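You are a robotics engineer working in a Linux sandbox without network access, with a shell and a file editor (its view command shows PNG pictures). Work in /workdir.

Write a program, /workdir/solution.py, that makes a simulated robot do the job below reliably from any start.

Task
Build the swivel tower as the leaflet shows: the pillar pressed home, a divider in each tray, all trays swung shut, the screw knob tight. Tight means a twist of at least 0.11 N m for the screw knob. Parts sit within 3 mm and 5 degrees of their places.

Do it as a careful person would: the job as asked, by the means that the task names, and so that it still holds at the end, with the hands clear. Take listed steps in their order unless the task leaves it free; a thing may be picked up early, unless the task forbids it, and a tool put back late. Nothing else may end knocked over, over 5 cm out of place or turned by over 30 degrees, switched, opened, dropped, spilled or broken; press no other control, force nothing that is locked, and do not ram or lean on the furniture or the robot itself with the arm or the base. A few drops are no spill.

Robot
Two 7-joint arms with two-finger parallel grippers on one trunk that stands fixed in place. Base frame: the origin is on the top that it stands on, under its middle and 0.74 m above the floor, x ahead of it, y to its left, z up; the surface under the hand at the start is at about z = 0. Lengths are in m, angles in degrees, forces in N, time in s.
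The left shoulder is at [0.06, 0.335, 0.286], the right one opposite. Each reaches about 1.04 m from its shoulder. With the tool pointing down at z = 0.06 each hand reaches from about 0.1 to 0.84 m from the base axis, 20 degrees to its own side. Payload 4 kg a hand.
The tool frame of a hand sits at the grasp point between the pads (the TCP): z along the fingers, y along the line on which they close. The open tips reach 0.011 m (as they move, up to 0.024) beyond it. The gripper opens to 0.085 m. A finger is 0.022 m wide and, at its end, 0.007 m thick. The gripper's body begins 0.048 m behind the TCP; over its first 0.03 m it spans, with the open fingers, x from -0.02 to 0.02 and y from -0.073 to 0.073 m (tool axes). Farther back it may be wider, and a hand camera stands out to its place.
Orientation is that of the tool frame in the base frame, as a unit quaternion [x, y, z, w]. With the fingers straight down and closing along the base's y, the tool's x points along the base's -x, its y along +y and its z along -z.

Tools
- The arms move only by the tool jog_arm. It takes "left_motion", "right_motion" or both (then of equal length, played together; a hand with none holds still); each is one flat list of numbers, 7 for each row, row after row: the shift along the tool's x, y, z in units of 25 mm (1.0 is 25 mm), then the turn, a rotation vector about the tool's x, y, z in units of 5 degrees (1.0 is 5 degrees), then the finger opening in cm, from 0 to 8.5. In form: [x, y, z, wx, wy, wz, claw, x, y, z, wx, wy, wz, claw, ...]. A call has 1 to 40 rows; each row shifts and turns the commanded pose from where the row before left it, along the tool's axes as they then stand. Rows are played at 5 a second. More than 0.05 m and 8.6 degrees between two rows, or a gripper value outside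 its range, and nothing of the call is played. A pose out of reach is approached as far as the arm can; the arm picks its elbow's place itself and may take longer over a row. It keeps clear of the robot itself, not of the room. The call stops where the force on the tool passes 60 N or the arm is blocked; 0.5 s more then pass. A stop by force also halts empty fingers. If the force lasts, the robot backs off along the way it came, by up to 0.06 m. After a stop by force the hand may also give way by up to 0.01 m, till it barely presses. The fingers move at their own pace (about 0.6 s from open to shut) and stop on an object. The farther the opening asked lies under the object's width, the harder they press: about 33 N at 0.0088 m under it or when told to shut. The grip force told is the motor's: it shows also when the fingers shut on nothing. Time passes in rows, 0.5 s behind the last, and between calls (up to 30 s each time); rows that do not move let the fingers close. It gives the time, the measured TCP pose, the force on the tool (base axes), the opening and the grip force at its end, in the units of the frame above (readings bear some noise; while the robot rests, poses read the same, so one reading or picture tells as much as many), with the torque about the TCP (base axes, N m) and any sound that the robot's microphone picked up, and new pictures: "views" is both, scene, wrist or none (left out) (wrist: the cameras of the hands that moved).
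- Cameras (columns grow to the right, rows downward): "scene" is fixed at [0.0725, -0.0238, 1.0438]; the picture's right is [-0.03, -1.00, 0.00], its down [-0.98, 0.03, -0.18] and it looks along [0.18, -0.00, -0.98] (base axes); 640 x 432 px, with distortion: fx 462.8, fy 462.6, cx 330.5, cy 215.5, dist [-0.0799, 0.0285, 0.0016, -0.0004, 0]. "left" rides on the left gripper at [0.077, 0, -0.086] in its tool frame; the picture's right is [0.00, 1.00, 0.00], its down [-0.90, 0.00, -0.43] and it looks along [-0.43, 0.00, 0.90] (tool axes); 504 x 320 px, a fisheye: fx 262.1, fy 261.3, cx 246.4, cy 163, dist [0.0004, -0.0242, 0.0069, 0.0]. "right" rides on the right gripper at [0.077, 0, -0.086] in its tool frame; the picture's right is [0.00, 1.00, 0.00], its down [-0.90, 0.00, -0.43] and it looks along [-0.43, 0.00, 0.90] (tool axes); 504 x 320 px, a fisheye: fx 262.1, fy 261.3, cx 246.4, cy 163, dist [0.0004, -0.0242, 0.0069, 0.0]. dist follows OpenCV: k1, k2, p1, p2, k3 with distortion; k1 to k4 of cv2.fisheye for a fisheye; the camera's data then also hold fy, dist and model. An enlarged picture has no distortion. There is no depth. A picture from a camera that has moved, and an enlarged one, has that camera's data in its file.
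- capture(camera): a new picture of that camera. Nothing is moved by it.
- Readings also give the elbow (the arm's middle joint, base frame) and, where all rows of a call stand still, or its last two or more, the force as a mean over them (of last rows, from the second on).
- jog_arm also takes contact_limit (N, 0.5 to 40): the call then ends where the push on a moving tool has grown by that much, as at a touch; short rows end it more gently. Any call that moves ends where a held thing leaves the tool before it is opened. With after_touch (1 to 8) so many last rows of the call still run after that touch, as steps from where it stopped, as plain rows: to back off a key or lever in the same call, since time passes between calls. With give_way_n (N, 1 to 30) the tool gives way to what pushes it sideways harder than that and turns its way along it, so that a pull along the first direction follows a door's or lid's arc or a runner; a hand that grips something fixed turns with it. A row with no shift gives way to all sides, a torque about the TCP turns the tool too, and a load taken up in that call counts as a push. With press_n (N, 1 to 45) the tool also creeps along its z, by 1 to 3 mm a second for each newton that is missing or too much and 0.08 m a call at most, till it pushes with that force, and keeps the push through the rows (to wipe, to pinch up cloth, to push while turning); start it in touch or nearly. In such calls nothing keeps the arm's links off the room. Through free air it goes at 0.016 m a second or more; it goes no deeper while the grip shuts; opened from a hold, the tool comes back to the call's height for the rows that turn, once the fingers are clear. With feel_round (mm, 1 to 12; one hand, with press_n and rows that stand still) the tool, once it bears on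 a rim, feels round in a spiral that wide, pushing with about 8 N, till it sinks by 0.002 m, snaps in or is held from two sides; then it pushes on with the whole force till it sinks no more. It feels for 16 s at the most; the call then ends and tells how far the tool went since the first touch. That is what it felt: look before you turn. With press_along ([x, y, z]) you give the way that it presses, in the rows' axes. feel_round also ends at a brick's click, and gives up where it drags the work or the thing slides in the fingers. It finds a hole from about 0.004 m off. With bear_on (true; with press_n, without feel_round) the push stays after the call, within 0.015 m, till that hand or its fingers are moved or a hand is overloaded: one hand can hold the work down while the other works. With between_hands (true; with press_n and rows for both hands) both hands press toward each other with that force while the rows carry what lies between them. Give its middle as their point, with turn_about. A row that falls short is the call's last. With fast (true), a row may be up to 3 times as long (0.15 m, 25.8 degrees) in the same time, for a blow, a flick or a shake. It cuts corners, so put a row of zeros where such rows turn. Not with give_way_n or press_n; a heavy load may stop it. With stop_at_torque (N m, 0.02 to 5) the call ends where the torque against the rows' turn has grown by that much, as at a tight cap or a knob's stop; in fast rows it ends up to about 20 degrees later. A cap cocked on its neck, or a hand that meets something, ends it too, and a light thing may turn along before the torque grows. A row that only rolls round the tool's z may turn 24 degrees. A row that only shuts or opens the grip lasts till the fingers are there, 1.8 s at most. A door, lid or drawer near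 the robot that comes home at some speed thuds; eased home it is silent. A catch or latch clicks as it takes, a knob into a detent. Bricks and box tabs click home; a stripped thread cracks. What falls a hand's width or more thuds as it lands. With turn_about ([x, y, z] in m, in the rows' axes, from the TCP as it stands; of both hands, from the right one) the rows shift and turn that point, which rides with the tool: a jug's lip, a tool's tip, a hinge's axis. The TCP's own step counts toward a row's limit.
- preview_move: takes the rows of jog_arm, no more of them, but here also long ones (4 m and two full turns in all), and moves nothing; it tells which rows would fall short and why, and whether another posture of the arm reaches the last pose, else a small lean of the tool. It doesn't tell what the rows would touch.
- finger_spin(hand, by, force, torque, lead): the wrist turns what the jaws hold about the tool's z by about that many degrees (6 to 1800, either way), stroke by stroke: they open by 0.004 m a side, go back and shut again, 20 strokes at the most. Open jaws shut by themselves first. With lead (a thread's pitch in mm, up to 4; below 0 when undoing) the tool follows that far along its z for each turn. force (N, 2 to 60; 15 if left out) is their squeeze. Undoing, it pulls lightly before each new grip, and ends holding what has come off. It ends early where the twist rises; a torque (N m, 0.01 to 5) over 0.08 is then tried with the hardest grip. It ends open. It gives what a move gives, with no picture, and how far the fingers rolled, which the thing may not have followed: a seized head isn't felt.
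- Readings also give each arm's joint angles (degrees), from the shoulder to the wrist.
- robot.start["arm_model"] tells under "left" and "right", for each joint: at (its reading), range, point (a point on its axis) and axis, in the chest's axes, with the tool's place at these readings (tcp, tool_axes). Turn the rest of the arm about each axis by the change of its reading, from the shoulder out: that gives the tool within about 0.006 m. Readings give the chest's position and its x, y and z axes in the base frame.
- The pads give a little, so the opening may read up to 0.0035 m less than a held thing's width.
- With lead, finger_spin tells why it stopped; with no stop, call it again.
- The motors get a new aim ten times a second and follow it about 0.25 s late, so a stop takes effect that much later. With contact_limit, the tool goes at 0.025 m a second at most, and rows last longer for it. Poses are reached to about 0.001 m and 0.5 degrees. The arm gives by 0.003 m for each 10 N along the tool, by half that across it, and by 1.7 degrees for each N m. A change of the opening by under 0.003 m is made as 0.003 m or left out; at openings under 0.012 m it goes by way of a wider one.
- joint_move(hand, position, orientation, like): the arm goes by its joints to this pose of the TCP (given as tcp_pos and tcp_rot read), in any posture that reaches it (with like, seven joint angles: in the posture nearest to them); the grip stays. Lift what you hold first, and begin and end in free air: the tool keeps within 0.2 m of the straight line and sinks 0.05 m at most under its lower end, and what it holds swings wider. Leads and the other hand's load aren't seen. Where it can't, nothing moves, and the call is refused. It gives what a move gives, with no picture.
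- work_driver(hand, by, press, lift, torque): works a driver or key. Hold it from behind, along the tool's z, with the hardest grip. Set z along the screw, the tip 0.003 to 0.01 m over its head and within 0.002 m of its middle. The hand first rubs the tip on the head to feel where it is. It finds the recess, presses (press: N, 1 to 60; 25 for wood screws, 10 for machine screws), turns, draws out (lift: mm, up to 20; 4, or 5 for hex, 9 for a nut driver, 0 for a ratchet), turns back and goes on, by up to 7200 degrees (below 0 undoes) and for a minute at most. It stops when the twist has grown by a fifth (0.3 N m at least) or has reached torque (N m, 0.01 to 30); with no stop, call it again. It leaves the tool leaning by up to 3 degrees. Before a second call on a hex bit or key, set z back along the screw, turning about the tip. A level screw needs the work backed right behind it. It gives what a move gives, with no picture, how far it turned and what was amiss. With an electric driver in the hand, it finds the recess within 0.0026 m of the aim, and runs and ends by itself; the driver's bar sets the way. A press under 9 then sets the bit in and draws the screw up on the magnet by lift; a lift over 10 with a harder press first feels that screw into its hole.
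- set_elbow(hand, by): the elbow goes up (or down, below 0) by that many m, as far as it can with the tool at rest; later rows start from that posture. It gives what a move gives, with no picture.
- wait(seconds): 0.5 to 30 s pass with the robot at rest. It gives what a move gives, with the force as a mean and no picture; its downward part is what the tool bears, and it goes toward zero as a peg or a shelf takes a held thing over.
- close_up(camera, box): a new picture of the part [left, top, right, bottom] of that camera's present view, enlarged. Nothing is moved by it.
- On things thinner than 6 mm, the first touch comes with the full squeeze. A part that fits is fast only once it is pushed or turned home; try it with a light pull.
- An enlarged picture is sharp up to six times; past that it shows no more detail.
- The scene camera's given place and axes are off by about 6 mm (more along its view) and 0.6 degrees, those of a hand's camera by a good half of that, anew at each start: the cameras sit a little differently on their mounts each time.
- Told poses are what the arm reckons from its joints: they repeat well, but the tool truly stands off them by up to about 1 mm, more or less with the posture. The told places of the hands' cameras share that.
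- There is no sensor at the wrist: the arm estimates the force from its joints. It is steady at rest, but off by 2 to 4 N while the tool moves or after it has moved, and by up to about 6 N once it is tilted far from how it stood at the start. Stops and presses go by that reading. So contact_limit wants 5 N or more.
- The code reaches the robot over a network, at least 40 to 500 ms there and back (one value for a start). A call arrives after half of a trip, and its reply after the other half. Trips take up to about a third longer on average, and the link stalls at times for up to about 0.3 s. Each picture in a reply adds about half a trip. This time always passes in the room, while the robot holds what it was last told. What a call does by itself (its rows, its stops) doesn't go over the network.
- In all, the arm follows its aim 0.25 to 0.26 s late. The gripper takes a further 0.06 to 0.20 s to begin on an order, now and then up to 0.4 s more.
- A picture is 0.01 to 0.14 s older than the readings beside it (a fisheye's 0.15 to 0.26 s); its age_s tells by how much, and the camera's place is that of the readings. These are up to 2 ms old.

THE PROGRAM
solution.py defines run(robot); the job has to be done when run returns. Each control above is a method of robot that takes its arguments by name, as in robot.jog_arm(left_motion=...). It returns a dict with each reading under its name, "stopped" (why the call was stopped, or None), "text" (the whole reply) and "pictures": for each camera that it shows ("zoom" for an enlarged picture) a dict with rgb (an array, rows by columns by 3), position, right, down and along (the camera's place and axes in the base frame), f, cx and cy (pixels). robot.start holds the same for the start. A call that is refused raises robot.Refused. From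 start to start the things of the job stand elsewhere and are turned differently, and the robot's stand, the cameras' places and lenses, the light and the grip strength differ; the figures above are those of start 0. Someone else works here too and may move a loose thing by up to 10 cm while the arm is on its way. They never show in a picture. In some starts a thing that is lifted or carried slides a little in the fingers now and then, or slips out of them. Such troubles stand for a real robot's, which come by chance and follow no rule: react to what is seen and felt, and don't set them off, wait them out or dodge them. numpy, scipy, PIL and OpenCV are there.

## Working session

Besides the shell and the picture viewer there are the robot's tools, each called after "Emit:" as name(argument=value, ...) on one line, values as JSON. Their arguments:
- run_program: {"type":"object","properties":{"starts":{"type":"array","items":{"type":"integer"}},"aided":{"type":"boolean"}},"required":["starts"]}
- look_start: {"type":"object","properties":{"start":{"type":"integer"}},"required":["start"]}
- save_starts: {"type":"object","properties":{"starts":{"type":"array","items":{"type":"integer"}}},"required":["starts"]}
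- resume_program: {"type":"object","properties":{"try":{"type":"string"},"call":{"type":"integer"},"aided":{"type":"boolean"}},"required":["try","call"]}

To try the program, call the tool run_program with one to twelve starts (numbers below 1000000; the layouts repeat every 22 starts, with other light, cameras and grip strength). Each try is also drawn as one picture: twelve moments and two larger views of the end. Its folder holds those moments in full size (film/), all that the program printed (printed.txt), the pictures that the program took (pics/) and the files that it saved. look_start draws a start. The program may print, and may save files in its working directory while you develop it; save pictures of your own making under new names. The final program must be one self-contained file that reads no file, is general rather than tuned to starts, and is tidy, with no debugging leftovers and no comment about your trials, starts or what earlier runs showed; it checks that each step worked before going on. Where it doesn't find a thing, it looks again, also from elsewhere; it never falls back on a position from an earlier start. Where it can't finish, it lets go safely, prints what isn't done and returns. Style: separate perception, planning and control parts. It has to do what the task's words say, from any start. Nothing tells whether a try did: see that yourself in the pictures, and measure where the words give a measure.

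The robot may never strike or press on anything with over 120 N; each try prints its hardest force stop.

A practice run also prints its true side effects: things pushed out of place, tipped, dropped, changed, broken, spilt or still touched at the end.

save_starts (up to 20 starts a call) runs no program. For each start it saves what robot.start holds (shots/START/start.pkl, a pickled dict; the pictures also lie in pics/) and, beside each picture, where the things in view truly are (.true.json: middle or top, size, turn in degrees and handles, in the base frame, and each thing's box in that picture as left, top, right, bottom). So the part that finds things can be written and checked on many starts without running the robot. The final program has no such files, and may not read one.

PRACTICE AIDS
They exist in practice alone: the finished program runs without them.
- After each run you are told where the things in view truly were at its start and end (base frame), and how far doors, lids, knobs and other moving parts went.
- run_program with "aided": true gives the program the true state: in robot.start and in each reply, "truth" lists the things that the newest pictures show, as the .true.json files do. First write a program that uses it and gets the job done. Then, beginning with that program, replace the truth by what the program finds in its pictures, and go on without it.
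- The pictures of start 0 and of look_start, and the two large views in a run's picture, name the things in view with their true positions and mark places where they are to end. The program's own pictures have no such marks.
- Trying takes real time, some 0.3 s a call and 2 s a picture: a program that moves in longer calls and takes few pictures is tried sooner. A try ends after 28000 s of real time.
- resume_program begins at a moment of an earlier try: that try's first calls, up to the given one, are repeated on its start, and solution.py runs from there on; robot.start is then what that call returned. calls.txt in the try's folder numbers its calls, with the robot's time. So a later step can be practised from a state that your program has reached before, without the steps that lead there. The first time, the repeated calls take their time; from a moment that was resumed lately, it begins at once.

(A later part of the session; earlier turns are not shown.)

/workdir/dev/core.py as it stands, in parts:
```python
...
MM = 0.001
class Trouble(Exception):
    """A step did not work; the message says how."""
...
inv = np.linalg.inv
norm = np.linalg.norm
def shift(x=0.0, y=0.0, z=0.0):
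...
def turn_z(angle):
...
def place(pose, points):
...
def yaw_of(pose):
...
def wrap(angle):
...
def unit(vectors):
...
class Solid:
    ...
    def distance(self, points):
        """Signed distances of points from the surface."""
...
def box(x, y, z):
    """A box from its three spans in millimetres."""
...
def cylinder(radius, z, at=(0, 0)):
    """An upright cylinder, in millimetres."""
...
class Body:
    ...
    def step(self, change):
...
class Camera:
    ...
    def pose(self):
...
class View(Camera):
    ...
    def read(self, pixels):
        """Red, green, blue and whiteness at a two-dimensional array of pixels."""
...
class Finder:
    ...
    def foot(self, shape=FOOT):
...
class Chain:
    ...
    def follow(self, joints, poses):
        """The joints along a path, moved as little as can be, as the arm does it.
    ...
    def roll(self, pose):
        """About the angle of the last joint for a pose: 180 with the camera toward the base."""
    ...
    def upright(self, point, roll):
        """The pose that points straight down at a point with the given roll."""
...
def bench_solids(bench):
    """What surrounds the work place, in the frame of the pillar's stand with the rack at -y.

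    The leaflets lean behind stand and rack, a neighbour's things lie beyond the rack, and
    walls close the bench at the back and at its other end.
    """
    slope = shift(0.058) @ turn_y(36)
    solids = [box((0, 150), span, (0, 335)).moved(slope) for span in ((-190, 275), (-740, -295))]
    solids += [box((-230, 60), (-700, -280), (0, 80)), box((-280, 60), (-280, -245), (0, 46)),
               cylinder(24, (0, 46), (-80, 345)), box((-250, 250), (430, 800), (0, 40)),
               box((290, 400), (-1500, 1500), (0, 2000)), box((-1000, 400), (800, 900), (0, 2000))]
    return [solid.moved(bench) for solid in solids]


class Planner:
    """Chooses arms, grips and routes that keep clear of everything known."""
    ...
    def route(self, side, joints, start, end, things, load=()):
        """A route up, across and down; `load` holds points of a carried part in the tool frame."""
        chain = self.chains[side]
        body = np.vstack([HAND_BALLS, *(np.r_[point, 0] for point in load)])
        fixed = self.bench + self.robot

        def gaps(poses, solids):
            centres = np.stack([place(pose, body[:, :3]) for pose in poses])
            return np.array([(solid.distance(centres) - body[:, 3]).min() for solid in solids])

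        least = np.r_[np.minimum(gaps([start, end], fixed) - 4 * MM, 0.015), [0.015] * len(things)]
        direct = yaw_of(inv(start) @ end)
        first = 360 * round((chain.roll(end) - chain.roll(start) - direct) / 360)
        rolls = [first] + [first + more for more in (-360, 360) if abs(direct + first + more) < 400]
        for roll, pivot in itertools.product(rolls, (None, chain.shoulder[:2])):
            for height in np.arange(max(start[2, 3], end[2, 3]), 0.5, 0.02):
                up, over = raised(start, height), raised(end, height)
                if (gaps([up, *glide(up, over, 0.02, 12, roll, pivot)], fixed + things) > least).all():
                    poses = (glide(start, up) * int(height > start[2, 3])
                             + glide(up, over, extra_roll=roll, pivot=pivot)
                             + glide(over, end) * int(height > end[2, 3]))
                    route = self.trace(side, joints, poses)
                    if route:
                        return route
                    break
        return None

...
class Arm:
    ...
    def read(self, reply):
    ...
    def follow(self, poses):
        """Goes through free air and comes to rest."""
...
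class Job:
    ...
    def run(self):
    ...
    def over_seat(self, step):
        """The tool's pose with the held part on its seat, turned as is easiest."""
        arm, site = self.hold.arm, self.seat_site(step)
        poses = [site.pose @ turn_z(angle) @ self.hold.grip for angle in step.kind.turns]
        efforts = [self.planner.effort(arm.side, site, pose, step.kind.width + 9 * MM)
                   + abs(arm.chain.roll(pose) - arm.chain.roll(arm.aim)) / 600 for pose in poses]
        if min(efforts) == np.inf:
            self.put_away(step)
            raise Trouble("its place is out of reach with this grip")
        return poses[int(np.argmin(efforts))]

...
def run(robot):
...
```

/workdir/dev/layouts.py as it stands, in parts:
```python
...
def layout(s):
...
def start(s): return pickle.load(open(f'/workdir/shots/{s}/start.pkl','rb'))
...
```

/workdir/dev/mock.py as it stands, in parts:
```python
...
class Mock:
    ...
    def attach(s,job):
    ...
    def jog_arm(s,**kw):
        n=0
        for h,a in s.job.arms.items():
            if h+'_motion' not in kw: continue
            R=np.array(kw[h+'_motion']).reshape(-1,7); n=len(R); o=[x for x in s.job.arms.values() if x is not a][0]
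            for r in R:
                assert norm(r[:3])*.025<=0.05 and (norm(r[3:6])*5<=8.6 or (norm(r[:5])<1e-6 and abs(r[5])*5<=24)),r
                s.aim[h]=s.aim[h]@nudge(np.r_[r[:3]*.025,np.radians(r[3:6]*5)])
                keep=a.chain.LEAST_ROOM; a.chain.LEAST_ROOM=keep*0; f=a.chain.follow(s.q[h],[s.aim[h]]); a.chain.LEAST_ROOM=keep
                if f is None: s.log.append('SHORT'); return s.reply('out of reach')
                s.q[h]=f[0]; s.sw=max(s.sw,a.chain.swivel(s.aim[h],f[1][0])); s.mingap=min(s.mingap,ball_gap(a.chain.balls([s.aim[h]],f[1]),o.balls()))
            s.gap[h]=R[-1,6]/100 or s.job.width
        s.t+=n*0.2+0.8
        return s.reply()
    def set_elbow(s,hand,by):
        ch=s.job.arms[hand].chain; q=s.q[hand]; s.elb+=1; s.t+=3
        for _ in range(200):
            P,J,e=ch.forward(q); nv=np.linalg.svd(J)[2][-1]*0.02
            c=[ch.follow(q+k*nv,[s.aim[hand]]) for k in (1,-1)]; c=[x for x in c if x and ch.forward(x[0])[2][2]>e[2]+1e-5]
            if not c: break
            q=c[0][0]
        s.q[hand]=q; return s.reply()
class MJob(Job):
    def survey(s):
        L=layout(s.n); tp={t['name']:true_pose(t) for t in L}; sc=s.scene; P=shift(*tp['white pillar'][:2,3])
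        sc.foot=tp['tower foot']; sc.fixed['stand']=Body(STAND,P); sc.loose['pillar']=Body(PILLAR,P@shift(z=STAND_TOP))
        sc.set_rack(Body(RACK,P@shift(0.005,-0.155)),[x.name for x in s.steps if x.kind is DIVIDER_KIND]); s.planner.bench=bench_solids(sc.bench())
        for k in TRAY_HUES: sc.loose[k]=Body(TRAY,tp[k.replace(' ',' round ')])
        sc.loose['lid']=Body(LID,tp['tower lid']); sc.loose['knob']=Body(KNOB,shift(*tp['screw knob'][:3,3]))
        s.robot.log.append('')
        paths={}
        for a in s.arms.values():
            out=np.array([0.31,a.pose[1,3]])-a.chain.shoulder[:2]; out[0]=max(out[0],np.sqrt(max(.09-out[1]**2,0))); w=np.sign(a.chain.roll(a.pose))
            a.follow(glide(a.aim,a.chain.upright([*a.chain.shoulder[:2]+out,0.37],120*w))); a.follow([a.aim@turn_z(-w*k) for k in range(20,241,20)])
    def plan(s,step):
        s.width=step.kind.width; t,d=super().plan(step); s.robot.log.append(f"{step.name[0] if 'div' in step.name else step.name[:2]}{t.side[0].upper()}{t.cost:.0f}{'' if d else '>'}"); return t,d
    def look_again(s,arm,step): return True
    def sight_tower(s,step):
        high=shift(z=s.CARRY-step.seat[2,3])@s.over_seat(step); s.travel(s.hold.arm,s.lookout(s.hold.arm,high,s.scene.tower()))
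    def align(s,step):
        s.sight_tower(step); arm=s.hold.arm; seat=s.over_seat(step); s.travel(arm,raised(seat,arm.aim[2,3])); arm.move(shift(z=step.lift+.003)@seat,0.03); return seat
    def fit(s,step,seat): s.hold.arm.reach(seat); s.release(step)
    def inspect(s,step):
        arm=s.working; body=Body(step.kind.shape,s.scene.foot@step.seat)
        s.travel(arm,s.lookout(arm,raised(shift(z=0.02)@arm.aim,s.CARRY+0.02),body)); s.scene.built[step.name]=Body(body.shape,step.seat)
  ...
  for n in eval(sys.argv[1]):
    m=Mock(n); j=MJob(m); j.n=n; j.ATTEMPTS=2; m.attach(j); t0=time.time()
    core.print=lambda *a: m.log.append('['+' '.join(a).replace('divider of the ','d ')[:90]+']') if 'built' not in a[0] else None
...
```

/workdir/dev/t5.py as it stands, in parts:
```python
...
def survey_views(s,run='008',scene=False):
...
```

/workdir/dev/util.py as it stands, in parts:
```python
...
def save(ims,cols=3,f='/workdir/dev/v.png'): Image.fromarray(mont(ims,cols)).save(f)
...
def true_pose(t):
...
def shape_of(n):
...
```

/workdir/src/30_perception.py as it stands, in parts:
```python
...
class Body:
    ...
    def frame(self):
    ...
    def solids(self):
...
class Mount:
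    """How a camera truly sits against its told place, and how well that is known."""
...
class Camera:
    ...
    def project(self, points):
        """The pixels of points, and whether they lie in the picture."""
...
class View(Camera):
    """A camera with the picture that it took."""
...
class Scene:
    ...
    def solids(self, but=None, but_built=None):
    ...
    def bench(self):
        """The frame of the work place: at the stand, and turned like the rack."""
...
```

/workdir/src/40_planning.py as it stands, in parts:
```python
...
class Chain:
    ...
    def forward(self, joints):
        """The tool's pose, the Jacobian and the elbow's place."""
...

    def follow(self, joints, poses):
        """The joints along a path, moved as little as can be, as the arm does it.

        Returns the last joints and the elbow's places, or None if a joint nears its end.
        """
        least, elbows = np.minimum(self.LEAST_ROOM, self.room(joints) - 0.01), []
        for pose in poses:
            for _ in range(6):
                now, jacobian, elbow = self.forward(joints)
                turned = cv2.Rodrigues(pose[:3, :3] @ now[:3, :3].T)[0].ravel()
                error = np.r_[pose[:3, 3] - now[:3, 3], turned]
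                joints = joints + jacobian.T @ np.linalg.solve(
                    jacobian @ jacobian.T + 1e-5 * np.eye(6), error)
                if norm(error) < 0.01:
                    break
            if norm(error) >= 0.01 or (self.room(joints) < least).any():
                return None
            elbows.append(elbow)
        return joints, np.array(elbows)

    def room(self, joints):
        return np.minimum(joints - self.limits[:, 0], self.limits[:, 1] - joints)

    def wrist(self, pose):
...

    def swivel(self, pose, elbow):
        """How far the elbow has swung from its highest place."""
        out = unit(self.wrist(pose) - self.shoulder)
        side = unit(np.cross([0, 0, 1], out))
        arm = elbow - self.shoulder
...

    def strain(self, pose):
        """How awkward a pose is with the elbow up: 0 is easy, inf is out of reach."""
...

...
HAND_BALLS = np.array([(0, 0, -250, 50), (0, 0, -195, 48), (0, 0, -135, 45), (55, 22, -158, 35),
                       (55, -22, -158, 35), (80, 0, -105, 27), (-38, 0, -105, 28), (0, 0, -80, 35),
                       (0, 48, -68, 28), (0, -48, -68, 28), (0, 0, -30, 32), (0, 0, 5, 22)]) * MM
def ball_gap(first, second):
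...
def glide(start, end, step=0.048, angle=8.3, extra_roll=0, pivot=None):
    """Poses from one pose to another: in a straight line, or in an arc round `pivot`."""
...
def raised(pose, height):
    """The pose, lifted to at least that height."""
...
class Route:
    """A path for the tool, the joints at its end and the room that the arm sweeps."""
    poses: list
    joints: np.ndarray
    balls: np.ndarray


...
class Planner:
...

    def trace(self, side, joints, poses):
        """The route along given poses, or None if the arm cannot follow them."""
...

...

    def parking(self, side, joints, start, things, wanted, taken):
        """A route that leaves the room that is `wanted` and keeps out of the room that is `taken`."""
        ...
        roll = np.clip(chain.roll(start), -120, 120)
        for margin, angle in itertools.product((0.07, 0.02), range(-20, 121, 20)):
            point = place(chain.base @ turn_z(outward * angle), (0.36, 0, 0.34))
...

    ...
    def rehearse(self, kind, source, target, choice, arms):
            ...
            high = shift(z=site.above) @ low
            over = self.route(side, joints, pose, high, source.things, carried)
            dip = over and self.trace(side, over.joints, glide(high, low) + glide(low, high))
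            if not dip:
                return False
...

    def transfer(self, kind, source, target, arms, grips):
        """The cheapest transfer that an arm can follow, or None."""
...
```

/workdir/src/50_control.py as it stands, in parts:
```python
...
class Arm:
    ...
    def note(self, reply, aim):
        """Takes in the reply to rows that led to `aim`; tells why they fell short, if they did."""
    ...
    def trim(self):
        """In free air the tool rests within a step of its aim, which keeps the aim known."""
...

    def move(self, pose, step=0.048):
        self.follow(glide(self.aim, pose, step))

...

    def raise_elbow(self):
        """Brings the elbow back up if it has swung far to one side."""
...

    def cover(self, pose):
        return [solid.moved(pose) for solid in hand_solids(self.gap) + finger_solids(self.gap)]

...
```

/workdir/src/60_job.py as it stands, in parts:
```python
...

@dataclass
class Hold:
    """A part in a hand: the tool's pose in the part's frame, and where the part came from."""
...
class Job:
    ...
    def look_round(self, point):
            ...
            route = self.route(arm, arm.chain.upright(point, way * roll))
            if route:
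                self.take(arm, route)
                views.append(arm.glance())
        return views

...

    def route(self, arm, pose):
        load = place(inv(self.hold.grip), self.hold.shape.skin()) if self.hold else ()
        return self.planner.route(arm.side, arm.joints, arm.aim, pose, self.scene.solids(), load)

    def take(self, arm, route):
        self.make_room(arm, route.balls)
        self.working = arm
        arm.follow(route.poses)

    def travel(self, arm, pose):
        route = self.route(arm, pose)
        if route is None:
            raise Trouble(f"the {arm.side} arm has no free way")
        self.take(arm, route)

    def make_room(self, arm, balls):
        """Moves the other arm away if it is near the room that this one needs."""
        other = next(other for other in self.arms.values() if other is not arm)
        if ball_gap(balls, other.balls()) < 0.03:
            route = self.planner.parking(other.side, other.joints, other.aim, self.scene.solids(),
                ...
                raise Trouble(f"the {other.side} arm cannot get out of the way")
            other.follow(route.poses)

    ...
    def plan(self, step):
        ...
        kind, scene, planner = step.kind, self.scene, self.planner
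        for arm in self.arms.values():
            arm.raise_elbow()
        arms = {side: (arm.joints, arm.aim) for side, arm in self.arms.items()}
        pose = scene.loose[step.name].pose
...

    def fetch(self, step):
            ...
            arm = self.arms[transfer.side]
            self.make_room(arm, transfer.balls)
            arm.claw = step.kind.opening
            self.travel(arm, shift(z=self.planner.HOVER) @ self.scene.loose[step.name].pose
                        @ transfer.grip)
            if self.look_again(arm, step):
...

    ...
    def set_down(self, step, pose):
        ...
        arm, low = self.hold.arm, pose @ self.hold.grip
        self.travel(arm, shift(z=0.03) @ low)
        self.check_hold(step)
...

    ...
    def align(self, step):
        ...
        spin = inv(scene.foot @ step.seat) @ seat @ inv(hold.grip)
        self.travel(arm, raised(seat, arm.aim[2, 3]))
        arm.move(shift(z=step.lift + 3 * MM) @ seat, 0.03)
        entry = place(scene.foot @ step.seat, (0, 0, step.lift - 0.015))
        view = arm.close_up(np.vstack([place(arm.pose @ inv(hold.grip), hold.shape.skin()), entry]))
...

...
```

```bash
cd /workdir && wc -l src/*.py && cat > dev/why.py <<'E'
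from mock import *
import core
n=int(sys.argv[1]); name=sys.argv[2]
m=Mock(n); j=MJob(m); j.n=n; j.ATTEMPTS=1; m.attach(j); on=[False]
op=MJob.plan
def plan(s,step):
    on[0]=step.name==name
    if on[0]: print({h:np.degrees(a.joints).round().tolist() for h,a in s.arms.items()},'src',s.scene.loose[name].pose[:3,3],'tgt',(s.scene.foot@step.seat)[:3,3])
    return op(s,step)
MJob.plan=plan
oc=Planner.choices
def choices(s,*a):
    c=oc(s,*a)
    if on[0]: print('choices',len(c),[(x.side[0],round(x.cost,1)) for x in c[:3]])
    return c
Planner.choices=choices
ot=Planner.trace; cnt=[0]
def trace(s,side,joints,poses):
    r=ot(s,side,joints,poses)
    if on[0] and r is None and cnt[0]<int(sys.argv[3]):
        cnt[0]+=1; ch=s.chains[side]; k=max([i for i in range(len(poses)+1) if ch.follow(joints,poses[:i])])
        q=ch.follow(joints,poses[:k])[0]
        print(' trace fail',side,k,len(poses),np.degrees(q).round().tolist(),poses[min(k,len(poses)-1)][:3,3],'->',poses[-1][:3,3],round(ch.roll(poses[-1])))
    return r
Planner.trace=trace
orr=Planner.route
def route(s,*a):
    r=orr(s,*a)
    if on[0] and r is None and cnt[0]<int(sys.argv[3]): cnt[0]+=1; print(' route fail',a[0],a[2][:3,3],a[3][:3,3])
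    return r
Planner.route=route
j.run()
E
python3 dev/why.py 11 pillar 6; python3 dev/why.py 15 pillar 5; python3 dev/why.py 14 knob 5;  python3 dev/why.py 18 knob 5
```

```text
   21 src/00_head.py
  149 src/10_geometry.py
  180 src/20_shapes.py
  505 src/30_perception.py
  428 src/40_planning.py
  147 src/50_control.py
  445 src/60_job.py
 1875 total
{'left': [24.0, -4.0, 47.0, 97.0, 3.0, 85.0, 118.0], 'right': [83.0, 19.0, 42.0, 76.0, -12.0, 90.0, -107.0]} src [0.475 0.17  0.004] tgt [0.269 0.25  0.015]
choices 3696 [('r', np.float64(0.0)), ('r', np.float64(0.0)), ('r', np.float64(0.0))]
 trace fail right 4 9 [58.0, 49.0, 39.0, 22.0, -31.0, 113.0, -116.0] [0.475 0.17  0.37 ] -> [0.475 0.17  0.179] 126
 trace fail right 6 12 [62.0, 44.0, 40.0, 33.0, -28.0, 108.0, -113.0] [0.45 0.15 0.37] -> [0.475 0.17  0.179] 126
 trace fail right 35 47 [49.0, 50.0, -12.0, 18.0, 10.0, 113.0, 167.0] [0.448 0.147 0.37 ] -> [0.475 0.17  0.179] 126
 trace fail right 35 47 [49.0, 48.0, -13.0, 23.0, 10.0, 110.0, 166.0] [0.443 0.144 0.37 ] -> [0.475 0.17  0.179] 126
 trace fail right 8 49 [85.0, 28.0, 56.0, 68.0, -23.0, 95.0, -165.0] [0.343 0.056 0.37 ] -> [0.475 0.17  0.179] 126
 trace fail right 8 49 [86.0, 27.0, 56.0, 70.0, -22.0, 94.0, -165.0] [0.337 0.052 0.37 ] -> [0.475 0.17  0.179] 126
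pillar: no arm can bring it to its place
Stopped, as the pillar would not go into its place. Not done: pillar, blue tray, divider of the blue tray, green tray, divider of the green tray, yellow tray, divider of the yellow tray, orange tray, divider of the orange tray, red tray, divider of the red tray, lid, knob.
{'left': [24.0, -3.0, 41.0, 97.0, 2.0, 85.0, 119.0], 'right': [86.0, 24.0, 47.0, 70.0, -18.0, 92.0, -104.0]} src [0.475 0.17  0.004] tgt [0.246 0.288 0.015]
choices 2546 [('r', np.float64(0.0)), ('r', np.float64(0.0)), ('r', np.float64(0.1))]
 trace fail right 3 9 [67.0, 42.0, 46.0, 39.0, -30.0, 106.0, -109.0] [0.442 0.148 0.37 ] -> [0.475 0.17  0.179] 126
 trace fail right 5 11 [64.0, 45.0, 45.0, 32.0, -32.0, 109.0, -112.0] [0.447 0.153 0.37 ] -> [0.475 0.17  0.179] 126
 trace fail right 33 46 [50.0, 49.0, -6.0, 19.0, 5.0, 112.0, 158.0] [0.444 0.149 0.37 ] -> [0.475 0.17  0.179] 126
 trace fail right 34 46 [50.0, 49.0, -8.0, 19.0, 6.0, 112.0, 166.0] [0.442 0.151 0.37 ] -> [0.475 0.17  0.179] 126
 trace fail right 8 49 [86.0, 33.0, 62.0, 63.0, -29.0, 98.0, -162.0] [0.343 0.082 0.37 ] -> [0.475 0.17  0.179] 126
pillar: no arm can bring it to its place
Stopped, as the pillar would not go into its place. Not done: pillar, blue tray, divider of the blue tray, green tray, divider of the green tray, yellow tray, divider of the yellow tray, orange tray, divider of the orange tray, red tray, divider of the red tray, lid, knob.
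{'left': [96.0, -18.0, 100.0, 95.0, 18.0, 83.0, -4.0], 'right': [94.0, 1.0, 35.0, 125.0, -0.0, 55.0, -33.0]} src [ 0.29 -0.39  0.  ] tgt [ 0.154 -0.055  0.139]
choices 0 []
choices 0 []
choices 0 []
choices 0 []
choices 0 []
choices 0 []
knob: no arm can bring it to its place
Stopped, as the knob would not go into its place. Not done: knob.
{'left': [46.0, 22.0, -24.0, 99.0, 10.0, 61.0, 104.0], 'right': [135.0, -7.0, 156.0, 94.0, 3.0, 80.0, 43.0]} src [ 0.388 -0.328  0.   ] tgt [ 0.265 -0.096  0.139]
choices 0 []
choices 0 []
choices 0 []
choices 0 []
choices 0 []
choices 0 []
knob: no arm can bring it to its place
Stopped, as the knob would not go into its place. Not done: knob.
```

```bash
cd /workdir && python3 - <<'E'
import sys; sys.path.insert(0,'dev')
from util import *
from layouts import layout
oth={}
for s in range(20):
    L=layout(s); P=np.array([t for t in L if t['name']=='white pillar'][0]['centre'][:2])
    rel=lambda t:(np.array(t['centre'][:2])-P)*1000
    parts=np.array([rel(t) for t in L if shape_of(t['name']) and 'divider' not in t['name']])
    print(s,P,'knob',rel([t for t in L if t['name']=='screw knob'][0]).round(),'range',parts.min(0).round(),parts.max(0).round(),[(t['name'][:9],*rel(t).round().astype(int).tolist(),int(t['size'][2]*1000)) for t in L if not shape_of(t['name']) and t['name']!='leaflet'])
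E
```

```text
0 [ 0.475 -0.13 ] knob [ -96. -167.] range [-268. -167.] [  0. 343.] [('jute twin', -80, 345, 44)]
1 [ 0.475 -0.13 ] knob [-104.  -10.] range [-306. -179.] [  0. 355.] [('jute twin', -80, 345, 44)]
2 [ 0.475 -0.03 ] knob [-143.   41.] range [-282. -158.] [  0. 359.] [('jute twin', -80, 345, 44)]
3 [ 0.475 -0.13 ] knob [  99. -217.] range [-289. -217.] [ 99. 353.] [('jute twin', -80, 345, 44), ('sloping p', -120, -307, 73)]
4 [ 0.425 -0.18 ] knob [-65. -67.] range [-396. -119.] [  0. 309.] [('yellow po', 15, -318, 26), ('sloping p', -120, -307, 73)]
5 [ 0.475 -0.03 ] knob [-314.   87.] range [-314. -158.] [  0. 360.] [('jute twin', -80, 345, 44)]
6 [0.475 0.17 ] knob [-293.  138.] range [-318.  -70.] [  0. 300.] [('sloping p', -120, -307, 73), ('jute twin', -80, 345, 44)]
7 [ 0.475 -0.13 ] knob [-114. -147.] range [-307. -147.] [  0. 344.] [('jute twin', -80, 345, 44), ('sloping p', -120, -307, 73)]
8 [ 0.475 -0.13 ] knob [ 167. -235.] range [-315. -235.] [167. 359.] [('jute twin', -80, 345, 44), ('yellow po', 15, -318, 26)]
9 [ 0.475 -0.33 ] knob [-246. -162.] range [-381. -162.] [  7. 359.] [('sloping p', -120, -341, 73)]
10 [ 0.425 -0.08 ] knob [-246. -182.] range [-358. -182.] [  0. 365.] [('jute twin', -80, 345, 44)]
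11 [0.475 0.17 ] knob [-115.  -13.] range [-311. -123.] [  0. 354.] [('jute twin', -80, 345, 44), ('sloping p', -120, -307, 73)]
12 [ 0.475 -0.13 ] knob [-76. -40.] range [-420. -163.] [  0. 360.] [('jute twin', -80, 345, 44)]
13 [0.475 0.47 ] knob [-51. -20.] range [-369. -137.] [  0. 328.] [('sloping p', -120, -375, 73)]
14 [ 0.475 -0.13 ] knob [-185. -260.] range [-359. -260.] [  0. 285.] [('jute twin', -80, 345, 44)]
15 [0.475 0.17 ] knob [-328.   18.] range [-343. -108.] [  0. 369.] [('sloping p', -120, -307, 73), ('jute twin', -80, 345, 44)]
16 [ 0.475 -0.23 ] knob [-139. -239.] range [-291. -239.] [  0. 350.] [('jute twin', -80, 345, 44), ('sloping p', -120, -307, 73)]
17 [0.475 0.17 ] knob [-134.   -8.] range [-277. -174.] [  0. 355.] [('sloping p', -120, -307, 73), ('jute twin', -80, 345, 44)]
18 [ 0.475 -0.08 ] knob [ -87. -248.] range [-299. -248.] [  0. 337.] [('jute twin', -80, 345, 44)]
19 [0.475 0.17 ] knob [ 124. -237.] range [-332. -237.] [124. 360.] [('jute twin', -80, 345, 44), ('big cardb', -10, 600, 36)]
```

```bash
cd /workdir && python3 - <<'E'
L='src/40_planning.py'; s=open(L).read()
s=s.replace("box((-230, 60), (-700, -280), (0, 80)), box((-280, 60), (-280, -245), (0, 46)),\n               cylinder(24, (0, 46), (-80, 345)), box((-250, 250), (430, 800), (0, 40)),\n               box((290, 400), (-1500, 1500), (0, 2000)), box(",
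"box((-230, 60), (-700, -290), (0, 80)), cylinder(24, (0, 46), (-80, 345)),\n               box((-250, 250), (430, 800), (0, 40)), box((290, 400), (-1500, 1500), (0, 2000)),\n               box(")
s=s.replace("np.arange(max(start[2, 3], end[2, 3]), 0.5, 0.02)","np.arange(min(start[2, 3], end[2, 3]), 0.5, 0.02)")
open(L,'w').write(s)
s=open('dev/mock.py').read()
s=s.replace("s.robot.log.append('')","s.last_seen={x.name:shift() for x in s.steps}")
s=s.replace("s.log.append('SHORT')","s.log.append(f'SHORT {h} {np.degrees(s.q[h]).round().tolist()} {s.aim[h][:3,3].round(2)} '+'/'.join(f.name for f in traceback.extract_stack()[-7:-2]))")
s=s.replace("import core","import core,traceback").replace("j.ATTEMPTS=2","j.ATTEMPTS=1").replace("[:90]","[:60]")
open('dev/mock.py','w').write(s)
E
cat > dev/mockall.sh <<'E'
cd /workdir; cat src/*.py > dev/core.py; export OMP_NUM_THREADS=1 OPENBLAS_NUM_THREADS=1; (python3 dev/mock.py "${1:-range(0,10)}" > /tmp/a.txt 2>&1 & python3 dev/mock.py "${2:-range(10,20)}" > /tmp/b.txt 2>&1; wait); cat /tmp/a.txt /tmp/b.txt | cut -c1-400
E
bash dev/mockall.sh
```

```text
0 piR0 blL0 dL1 grR0 dL1 yeR0 dL1 orR0 dR1 reL0 [d red tray: no arm can bring it to its place] [Stopped, as the d red tray would not go into its place. Not ] | T293 c8 sw49 e4 g56
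1 piR0 blL1 dL1 grR1 dR1 yeR1 dR1 orL0 dR1 reR0 dR0 liR0 knL0 | T366 c9 sw56 e6 g35
2 piR0 blL0 dL1 grL1 dL1 yeL0 dL1 orR0 dR0 reL0 dR0 liR0 knR0 | T349 c8 sw84 e3 g44
3 piL0 blL0 dL1 grL1 dL1 yeL0 dL1 orL0 dL2 reL0 [d red tray: no arm can bring it to its place] [Stopped, as the d red tray would not go into its place. Not ] | T274 c7 sw44 e3 g38
4 piL0 blL1 [blue tray: the right arm cannot get out of the way] [Stopped, as the blue tray would not go into its place. Not d] | T39 c2 sw36 e0 g92
5 piL0 blL0 dL1 grL1 dL1 yeL0 dR1 orR0 dR1 reR0 dR0 liR0 knL0 | T334 c9 sw88 e3 g54
6 piL0 blR0 dL1 grL0> grR0 dL1 yeR0 dL1 orL1> orL0 dL1 reL0 dL0 liL0 knR1 | T397 c17 sw54 e3 g14
7 piL0 blL0 dL1 grL1 dL1 yeL0 dL1 orL0 dL2 reL0 [d red tray: no arm can bring it to its place] [Stopped, as the d red tray would not go into its place. Not ] | T259 c6 sw45 e3 g38
8 piL0 blL0 dL1 grL2 dL1 yeR0 dL1 orL0 dL2 reL0 dR4 liL0 [lid: the right arm cannot get out of the way] [Stopped, as the lid would not go into its place. Not done: l] | T338 c12 sw82 e11 g71
9 piR1 blR1 dR2 grL1 dR5 yeR0> [yellow tray: no arm can bring it to its place] [Stopped, as the yellow tray would not go into its place. Not] | T185 c20 sw77 e4 g162
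10 piL0 blL2 dR2 grR2 dL2 yeL0 dL1 orL0 dR1 reR0 [red tray: the right arm has no free way] [Stopped, as the red tray would not go into its place. Not do] | T277 c8 sw64 e1 g23
11 piR0 blR0 dR2 grL0> grR0 dR2 [d green tray: the left arm cannot get out of the way] [Stopped, as the d green tray would not go into its place. No] | T154 c7 sw59 e4 g36
12 piL0 blL0 dL1 grR1 dL1 yeL0 dL1 orL0 dR1 reR0 dR0 liL0 knL0 | T352 c8 sw96 e4 g42
13 piL0 blL2 dL1 grL0 dL2 yeL1 dL2 orL0 dL1 reL0 dL0 liL0 knL0 | T322 c9 sw60 e4 g42
14 piL0 blL0 dL1 grR0 dL1 yeL0 dL2 orR0 dR1 reL0 dR0 liL0 knL1> knR0 | T374 c11 sw70 e4 g48
15 piR0 blR0 dR1 grL3 SHORT left [175.0, -26.0, 115.0, 127.0, 26.0, 70.0, -14.0] [0.21 0.22 0.16] run/perform/fit/reach/feel [green tray: the left arm fell short: out of reach] SHORT left [175.0, -26.0, 115.0, 127.0, 26.0, 70.0, -14.0] [0.21 0.22 0.16] <module>/run/perform/back_off [Stopped, as the green tray would not go into its place. Not ] | T133 c3 sw36 e3 g52
16 [pillar: no arm can bring it to its place] [Stopped, as the pillar would not go into its place. Not done] | T11 c1 sw42 e0 g105
17 piL0 blR0 dL1 grL1 dL1 yeR0 dR1 orL1 dL1 reL0 dR0 liL0 knR1 [knob: the left arm cannot get out of the way] [Stopped, as the knob would not go into its place. Not done: ] | T322 c7 sw36 e4 g24
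18 piR0 blL1 dL2 grR0 [green tray: the left arm cannot get out of the way] [Stopped, as the green tray would not go into its place. Not ] | T100 c4 sw42 e1 g23
19 piL0 blR0 dR1 grL1 dR1 yeR0 dR1 orR0 dL1 reL0 dL0 liL0 [knob: no arm can bring it to its place] [Stopped, as the knob would not go into its place. Not done: ] | T307 c6 sw41 e2 g27
```

```bash
cd /workdir && python3 - <<'E'
L='src/40_planning.py'; s=open(L).read()
a=s.index('    def follow(self, joints, poses):'); b=s.index('    def room(self, joints):')
s=s[:a]+'''    def solve(self, joints, pose, free=1.0, rounds=6):
        """The nearest joints that reach a pose, moving only the free ones, and the elbow's place."""
        for _ in range(rounds):
            now, jacobian, elbow = self.forward(joints)
            jacobian = jacobian * free
            turned = cv2.Rodrigues(pose[:3, :3] @ now[:3, :3].T)[0].ravel()
            error = np.r_[pose[:3, 3] - now[:3, 3], turned]
            step = jacobian.T @ np.linalg.solve(jacobian @ jacobian.T + 1e-5 * np.eye(6), error)
            joints = joints + step / max(1, 2 * abs(step).max())
            if norm(error) < 0.01:
                return joints, elbow
        return None, None

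    def follow(self, joints, poses):
        """The joints along a path, moved as little as can be, as the arm does it.

        Returns the last joints and the elbow's places, or None if a joint nears its end.
        """
        least, elbows = np.minimum(self.LEAST_ROOM, self.room(joints) - 0.01), []
        for pose in poses:
            joints, elbow = self.solve(joints, pose)
            if joints is None or (self.room(joints) < least).any():
                return None
            elbows.append(elbow)
        return joints, np.array(elbows)

    def natural(self, pose):
        """The joints that reach a pose with the elbow up, or None."""
        joints = np.radians([0, 15, 0, 90, 0, 75, 0])
        have, want = (complex(*(self.wrist(tool) - self.shoulder)[:2])
                      for tool in (self.forward(joints)[0], pose))
        joints[0] = np.angle(want / have) * np.sign(self.axes[0, 2])
        tool, jacobian, _ = self.forward(joints)
        joints[6] = np.radians(yaw_of(inv(tool) @ pose)) * np.sign(jacobian[3:, 6] @ tool[:3, 2])
        joints = self.solve(joints, pose, np.arange(7) != 2, 20)[0]
        if joints is None:
            return None
        joints = np.radians(wrap(np.degrees(joints)))
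        return joints if (self.room(joints) > self.LEAST_ROOM).all() else None

'''+s[b:]
s=s.replace('''    """A path for the tool, the joints at its end and the room that the arm sweeps."""
    poses: list
    joints: np.ndarray
    balls: np.ndarray
''','''    """A way for an arm, the joints at its end and the room that it sweeps.

    A leg is a list of poses for the tool, or one pose with the joints to swing to.
    """
    legs: list
    joints: np.ndarray
    balls: np.ndarray

    def __add__(self, later):
        return Route(self.legs + later.legs, later.joints, np.vstack([self.balls, later.balls]))
''')
a=s.index('    def trace(self, side'); b=s.index('    def parking(self')
s=s[:a]+'''    def sweep(self, side, poses, elbows):
        """The balls that an arm sweeps, or None if its links would meet the bench."""
        balls = self.chains[side].balls(poses, np.array(elbows))
        links = balls[:-len(HAND_BALLS) * len(poses)]
        hit = any((solid.distance(links[:, :3]) < links[:, 3]).any() for solid in self.bench)
        return None if hit else balls

    def trace(self, side, joints, poses):
        """The route along given poses, or None if the arm cannot follow them."""
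        if not poses:
            return Route([], joints, np.empty((0, 4)))
        followed = self.chains[side].follow(joints, poses)
        balls = self.sweep(side, poses, followed[1]) if followed else None
        return None if balls is None else Route([(poses, None)], followed[0], balls)

    def route(self, side, joints, start, end, things, load=(), dip=0.0):
        """A route up, across and down, from whose end the tool can sink by `dip`.

        `load` holds points of a carried part in the tool frame.
        """
        body = np.vstack([HAND_BALLS, *(np.r_[point, 0] for point in load)])
        fixed = self.bench + self.robot

        def gaps(poses, solids):
            centres = np.stack([place(pose, body[:, :3]) for pose in poses])
            return np.array([(solid.distance(centres) - body[:, 3]).min() for solid in solids])

        allowed = gaps([start, end], fixed) - 4 * MM

        def clear(poses, margin):
            least = np.r_[np.minimum(allowed, margin), [margin] * len(things)]
            return (gaps(poses, fixed + things) > least).all()

        onward = glide(end, shift(z=-dip) @ end)
        routes = itertools.chain(self.glides(side, joints, start, end, clear),
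                                 self.swings(side, joints, start, end, clear))
        return next((route for route in routes if self.trace(side, route.joints, onward)), None)

    def glides(self, side, joints, start, end, clear):
        """The lowest clear routes in rows that leave the arm in a good posture."""
        chain = self.chains[side]
        roll = 360 * round((chain.roll(end) - chain.roll(start) - yaw_of(inv(start) @ end)) / 360)
        for pivot in (None, chain.shoulder[:2]):
            for height in np.arange(min(start[2, 3], end[2, 3]), 0.45, 0.02):
                up, over = raised(start, height), raised(end, height)
                if clear([up, *glide(up, over, 0.02, 12, roll, pivot)], 0.015):
                    poses = (climb(start, up) + glide(up, over, extra_roll=roll, pivot=pivot)
                             + climb(over, end))
                    route = self.trace(side, joints, poses)
                    if route and chain.is_easy(route.joints):
                        yield route
                    break

    def swings(self, side, joints, start, end, clear):
        """Clear routes that cross over by the joints, into the posture with the elbow up."""
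        chain = self.chains[side]
        for height in np.arange(min(start[2, 3], end[2, 3]), 0.45, 0.03):
            up, over = raised(start, height), raised(end, height)
            first, goal = self.trace(side, joints, climb(start, up)), chain.natural(over)
            if first and goal is not None:
                poses, _, elbows = zip(*map(chain.forward, np.linspace(first.joints, goal, 24)))
                balls, last = self.sweep(side, poses, elbows), self.trace(side, goal, climb(over, end))
                if last and balls is not None and balls[:, 2].min() > 0.08 and clear(poses, 0.035):
                    yield first + Route([(over, goal)], goal, balls) + last

'''+s[b:]
s=s.replace('''@dataclass
class Route:''','''def climb(start, end):
    """The poses straight up or down from one pose to another; none if they are the same."""
    return glide(start, end) if abs(end[2, 3] - start[2, 3]) > 1e-6 else []


@dataclass
class Route:''')
a=s.index('    def swivel(self'); b=s.index('    def strain(self')
s=s[:a]+'''    def is_easy(self, joints):
        """Whether the elbow is still near its highest place and the shoulder is not wound up."""
        pose, _, elbow = self.forward(joints)
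        out = unit(self.wrist(pose) - self.shoulder)
        aside = unit(np.cross([0, 0, 1], out)) @ (elbow - self.shoulder)
        return abs(aside) < 0.17 and abs(joints[2]) < np.radians(80)

'''+s[b:]
s=s.replace('''            over = self.route(side, joints, pose, high, source.things, carried)
            dip = over and self.trace(side, over.joints, glide(high, low) + glide(low, high))
            if not dip:''','''            over = self.route(side, joints, pose, high, source.things, carried, site.above)
            dip = over and self.trace(side, over.joints, climb(high, low) + climb(low, high))
            if not dip:''')
s=s.replace("for margin, angle in itertools.product((0.07, 0.02), range(-20, 121, 20)):","for margin, angle in itertools.product((0.12, 0.07, 0.02), range(-20, 121, 20)):")
open(L,'w').write(s)

C='src/50_control.py'; s=open(C).read()
a=s.index('    def raise_elbow(self):'); b=s.index('    def cover(self')
s=s[:a]+s[b:]
s=s.replace('''    def move(self, pose, step=0.048):''','''    def take(self, route):
        for way, joints in route.legs:
            if joints is None:
                self.follow(way)
                continue
            reply = self.robot.joint_move(
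                hand=self.side, position=way[:3, 3].tolist(), like=np.degrees(joints).tolist(),
                orientation=Rotation.from_matrix(way[:3, :3]).as_quat().tolist())
            short = self.note(reply, way)
            if short:
                raise Trouble(f"the {self.side} arm fell short: {short}")
            self.trim()
            self.move(way)

    def move(self, pose, step=0.048):''')
open(C,'w').write(s)

J='src/60_job.py'; s=open(J).read()
s=s.replace('''        for arm in self.arms.values():
            arm.raise_elbow()
''','')
s=s.replace("arm.follow(route.poses)","arm.take(route)").replace("other.follow(route.poses)","other.take(route)")
s=s.replace('''    def route(self, arm, pose):''','''    def route(self, arm, pose, dip=0.0):''').replace("pose, self.scene.solids(), load)","pose, self.scene.solids(), load, dip)")
s=s.replace('''    def travel(self, arm, pose):
        route = self.route(arm, pose)''','''    def travel(self, arm, pose, dip=0.0):
        route = self.route(arm, pose, dip)''')
s=s.replace("self.make_room(arm, route.balls)","self.make_room(arm, route.balls, 0.02)").replace("self.make_room(arm, transfer.balls)","self.make_room(arm, transfer.balls, 0.09)")
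s=s.replace("def make_room(self, arm, balls):","def make_room(self, arm, balls, margin):").replace("other.balls()) < 0.03:","other.balls()) < margin:")
s=s.replace('''            if route is None:
                raise Trouble(f"the {other.side} arm cannot get out of the way")
            other.take(route)''','''            if route:
                other.take(route)
            elif ball_gap(balls, other.balls()) < 0:
                raise Trouble(f"the {other.side} arm cannot get out of the way")''')
s=s.replace('''            self.travel(arm, shift(z=self.planner.HOVER) @ self.scene.loose[step.name].pose
                        @ transfer.grip)''','''            low = self.scene.loose[step.name].pose @ transfer.grip
            self.travel(arm, shift(z=self.planner.HOVER) @ low, self.planner.HOVER)''')
s=s.replace("self.travel(arm, shift(z=0.03) @ low)","self.travel(arm, shift(z=0.03) @ low, 0.03)")
s=s.replace('''        self.travel(arm, raised(seat, arm.aim[2, 3]))
        arm.move(shift(z=step.lift + 3 * MM) @ seat, 0.03)
''','''        self.travel(arm, shift(z=step.lift + 3 * MM) @ seat, step.lift + 3 * MM)
''')
open(J,'w').write(s)
s=open('dev/mock.py').read()
a=s.index('    def set_elbow'); b=s.index('class MJob')
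s=s[:a]+'''    def joint_move(s,hand,position,orientation,like):
        a=s.job.arms[hand]; q=np.radians(like); s.t+=1+np.degrees(abs(q-s.q[hand]).max())/20; s.elb+=1; s.q[hand]=q
        s.aim[hand]=shift(*position); s.aim[hand][:3,:3]=Rotation.from_quat(orientation).as_matrix(); return s.reply()
'''+s[b:]
s=s.replace("s.sw=max(s.sw,a.chain.swivel(s.aim[h],f[1][0])); ","s.sw=max(s.sw,abs(np.degrees(f[0][2]))); ")
s=s.replace("s.travel(arm,raised(seat,arm.aim[2,3])); arm.move(shift(z=step.lift+.003)@seat,0.03)","s.travel(arm,shift(z=step.lift+.003)@seat,step.lift+.003)")
open('dev/mock.py','w').write(s)
E
bash dev/mockall.sh
```

```text
0 piR0 blL0 dL1 grR0 dL1 yeR0 dL1 orR0 dR1 reL0 dR0 liR0 knR0 | T351 c9 sw71 e2 g53
1 piR0 blL2 dR1 grR1 dL1 yeL0 dL1 orL0 dR1 reR0 dR0 liR0 knL0 | T366 c9 sw119 e2 g21
2 piR0 blL0 dL1 grL1 dL1 yeL0 dL1 orR0 dR0 reL0 dR0 liR0 knR0 | T357 c8 sw76 e5 g99
3 piL0 blL0 dL1 grR0 dL1 yeL0 dL1 orR0 dR1 reR0 dR0 liR0 knR2> knR0 | T378 c11 sw118 e5 g73
4 piL0 blL1 dL1 grR1 dL1 yeL0 dL2 orL0 dR1 reR0 dR0 liL0 knL0 | T364 c9 sw138 e2 g1
5 piL0 blL0 dR1 grR0 dR1 yeR0 dR1 orR0 dR1 reR0 dR0 liR0 knL0 | T323 c8 sw66 e2 g34
6 piL0 blR0 dL1 grL2 dL1 yeR0 dR1 orL1> orR0 dR1 reL0 dR0 liL0 knR1 [knob: the left arm cannot get out of the way] [Stopped, as the knob would not go into its place. Not done: ] | T347 c13 sw72 e1 g21
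7 piL0 blL0 dL1 grR0 dL1 yeR0 dL1 orL0 dR1 reL0 dR0 liR0 knR0 | T361 c9 sw118 e5 g48
8 piL0 blL0 dL1 grR1 dL1 yeR0 dR1 orL0 dR1 reL0 dR0 liR0 [knob: no arm can bring it to its place] [Stopped, as the knob would not go into its place. Not done: ] | T333 c8 sw79 e2 g21
9 piR1 blR1 dR2 grR1 dR2 yeR0 dR2 orL1 dR1 reR0 dR0 liR0 knR1> knR0 | T369 c10 sw92 e3 g21
10 piL0 blL2 dR2 grR1 [green tray: the left arm cannot get out of the way] [Stopped, as the green tray would not go into its place. Not ] | T99 c5 sw119 e1 g25
11 piR0 blR0 dR2 grL0> grR0 dR2 yeR0 dR2 orL2 [orange tray: its place is out of reach with this grip] [Stopped, as the orange tray would not go into its place. Not] | T243 c9 sw64 e1 g-4
12 piL0 blL0 dL1 grR1 dL1 yeL0 dL1 orL0 dR1 reR0 dR0 liL0 knR0 | T359 c8 sw80 e2 g37
13 piL0 blL1 dL1 grL0 dL2 yeL1 dL2 orL0 dL1 reL0 dL0 liL0 knL0 | T313 c6 sw72 e2 g135
14 piL0 blL0 dL1 grR0 dL1 yeL0 dL2 orR0 dR1 reL0 dR0 liL0 knL1> knR0 | T373 c12 sw77 e3 g41
15 piR0 blR0 dL1 grL1 dL1 yeR0 dR1 orL1 dR1 reL0 dR0 liL0 knR0 | T346 c7 sw64 e1 g26
16 piR0 blL1 dR2 grL1 dR1 yeR1 dR1 orL0 dR1 reL0 dR0 liR0 knR0 | T353 c8 sw137 e2 g21
17 piL0 blR0 dL1 grL1 dL1 yeR0 dR1 orL1 dR1 reL0 dR0 liL0 knL0 | T337 c7 sw70 e2 g24
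18 piR0 blL1 dL2 grR0 [green tray: the left arm cannot get out of the way] [Stopped, as the green tray would not go into its place. Not ] | T98 c5 sw69 e1 g23
19 piL0 blR0 dR1 grL1 dR1 yeR0 dR1 orR0 dL1 reL0 dL0 liL0 [knob: no arm can bring it to its place] [Stopped, as the knob would not go into its place. Not done: ] | T298 c7 sw76 e1 g23
```

```bash
cd /workdir && sed -i 's/self.planner.effort(arm.side, site, pose, step.kind.width + 9 \* MM)/self.planner.effort(arm.side, site, pose, step.kind.opening)/' src/60_job.py && cat src/*.py > dev/core.py && cat > dev/why2.py <<'E'
from mock import *
op=Planner.parking
def parking(s,side,joints,start,things,wanted,taken):
    r=op(s,side,joints,start,things,wanted,taken)
    if r is None:
        ch=s.chains[side]; print('park fail',side,np.degrees(joints).round().tolist(),start[:3,3].round(2))
        for ang in range(-20,121,20):
            end=ch.upright(place(ch.base@turn_z((1 if side=='left' else -1)*ang),(0.36,0,0.34)),np.clip(ch.roll(start),-120,120)); rt=s.route(side,joints,start,end,things)
            if not rt: print(ang,'noroute',end=';'); continue
            b=ch.balls([end],ch.forward(rt.joints)[2][None]); D=cdist(b[:,:3],wanted[:,:3])-b[:,3:]-wanted[:,3]; i,k=np.unravel_index(D.argmin(),D.shape)
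            print(ang,f'{D.min():.2f} b{i} w{wanted[k].round(2)} t{ball_gap(rt.balls,taken):.2f}',end=';')
        print()
    return r
Planner.parking=parking
for n in eval(sys.argv[1]):
    m=Mock(n); j=MJob(m); j.n=n; j.ATTEMPTS=1; m.attach(j); core.print=lambda *a:None; j.run(); print(n,m.log)
E
python3 dev/why2.py '[6,10,18]' | cut -c1-420; python3 dev/why.py 8 knob 4 | cut -c1-200 | head -20
```

```text
park fail left [13.0, 1.0, -14.0, 125.0, 0.0, 55.0, -100.0] [0.29 0.21 0.22]
-20 -0.05 b14 w[0.35 0.24 0.5  0.06] t0.27;0 -0.02 b2 w[0.18 0.31 0.52 0.06] t0.32;20 -0.02 b2 w[0.18 0.31 0.52 0.06] t0.33;40 -0.01 b2 w[0.18 0.31 0.52 0.06] t0.33;60 -0.01 b2 w[0.18 0.31 0.52 0.06] t0.34;80 -0.01 b2 w[0.18 0.31 0.52 0.06] t0.34;100 0.01 b2 w[0.18 0.31 0.52 0.06] t0.32;120 0.01 b0 w[0.18 0.31 0.37 0.06] t0.32;
6 ['piL0', 'blR0', 'dL1', 'grL2', 'dL1', 'yeR0', 'dR1', 'orL1>', 'orR0', 'dR1', 'reL0', 'dR0', 'liL0', 'knR1']
park fail left [24.0, 7.0, 5.0, 93.0, -1.0, 80.0, -106.0] [0.4  0.21 0.34]
-20 -0.07 b9 w[0.39 0.22 0.64 0.03] t0.20;0 -0.04 b10 w[0.42 0.3  0.6  0.02] t0.24;20 0.01 b1 w[0.16 0.28 0.46 0.03] t0.23;40 0.01 b1 w[0.16 0.28 0.46 0.03] t0.23;60 0.01 b1 w[0.16 0.28 0.46 0.03] t0.23;80 noroute;100 noroute;120 noroute;
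10 ['piL0', 'blL2', 'dR2', 'grR1']
park fail left [64.0, 44.0, -26.0, 71.0, 24.0, 93.0, 11.0] [ 0.21 -0.1   0.2 ]
-20 -0.05 b5 w[0.15 0.27 0.64 0.06] t0.10;0 -0.04 b5 w[0.16 0.28 0.63 0.06] t0.10;20 -0.03 b3 w[0.16 0.28 0.63 0.06] t0.10;40 -0.03 b3 w[0.16 0.28 0.63 0.06] t0.09;60 -0.05 b3 w[0.17 0.29 0.62 0.06] t0.09;80 noroute;100 noroute;120 noroute;
18 ['piR0', 'blL1', 'dL2', 'grR0']
{'left': [67.0, 9.0, 56.0, 94.0, -7.0, 81.0, -23.0], 'right': [19.0, -1.0, -45.0, 126.0, -1.0, 55.0, -76.0]} src [ 0.642 -0.365  0.   ] tgt [ 0.194 -0.064  0.139]
choices 0 []
choices 0 []
choices 0 []
choices 0 []
choices 0 []
choices 0 []
knob: no arm can bring it to its place
Stopped, as the knob would not go into its place. Not done: knob.
```

```bash
cd /workdir && cat > dev/t12.py <<'E'
from t5 import *
from layouts import start
ims=[]
for s in (8,19,3):
    d=start(s); L=layout(s); P=shift(*[t for t in L if t['name']=='white pillar'][0]['centre'][:2]); K=true_pose([t for t in L if t['name']=='screw knob'][0])
    V=[View(d['pictures'][h],Mount(1,1)) for h in ('scene','right')]
    if s<=10: V+=[survey_views(s)[0][k] for k in (5,7)]
    else: V+=[View(d['pictures']['left'],Mount(1,1))]*2
    for v in V:
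        im=cv2.resize(v.picture['rgb'],None,fx=2,fy=2,interpolation=cv2.INTER_CUBIC)
        for sol in bench_solids(P)[:2]:
            h=sol.half
            for y in (-1,1):
                px,ins=v.project(place(sol.pose,np.c_[np.full(30,-h[0]),np.full(30,y*h[1]),np.linspace(-h[2],h[2],30)]))
                for p in px[ins]: cv2.circle(im,tuple((p*2).astype(int)),1,(255,0,255),-1)
        c=v.project(K[None,:3,3])[0][0]*2; cv2.circle(im,tuple(c.astype(int)),22,(0,255,0),1)
        x,y=np.clip(c-190,0,np.array(im.shape[1::-1])-380).astype(int); ims.append(im[y:y+380,x:x+380])
save(ims,4)
E
python3 dev/t12.py
```

```text
(no output)
```

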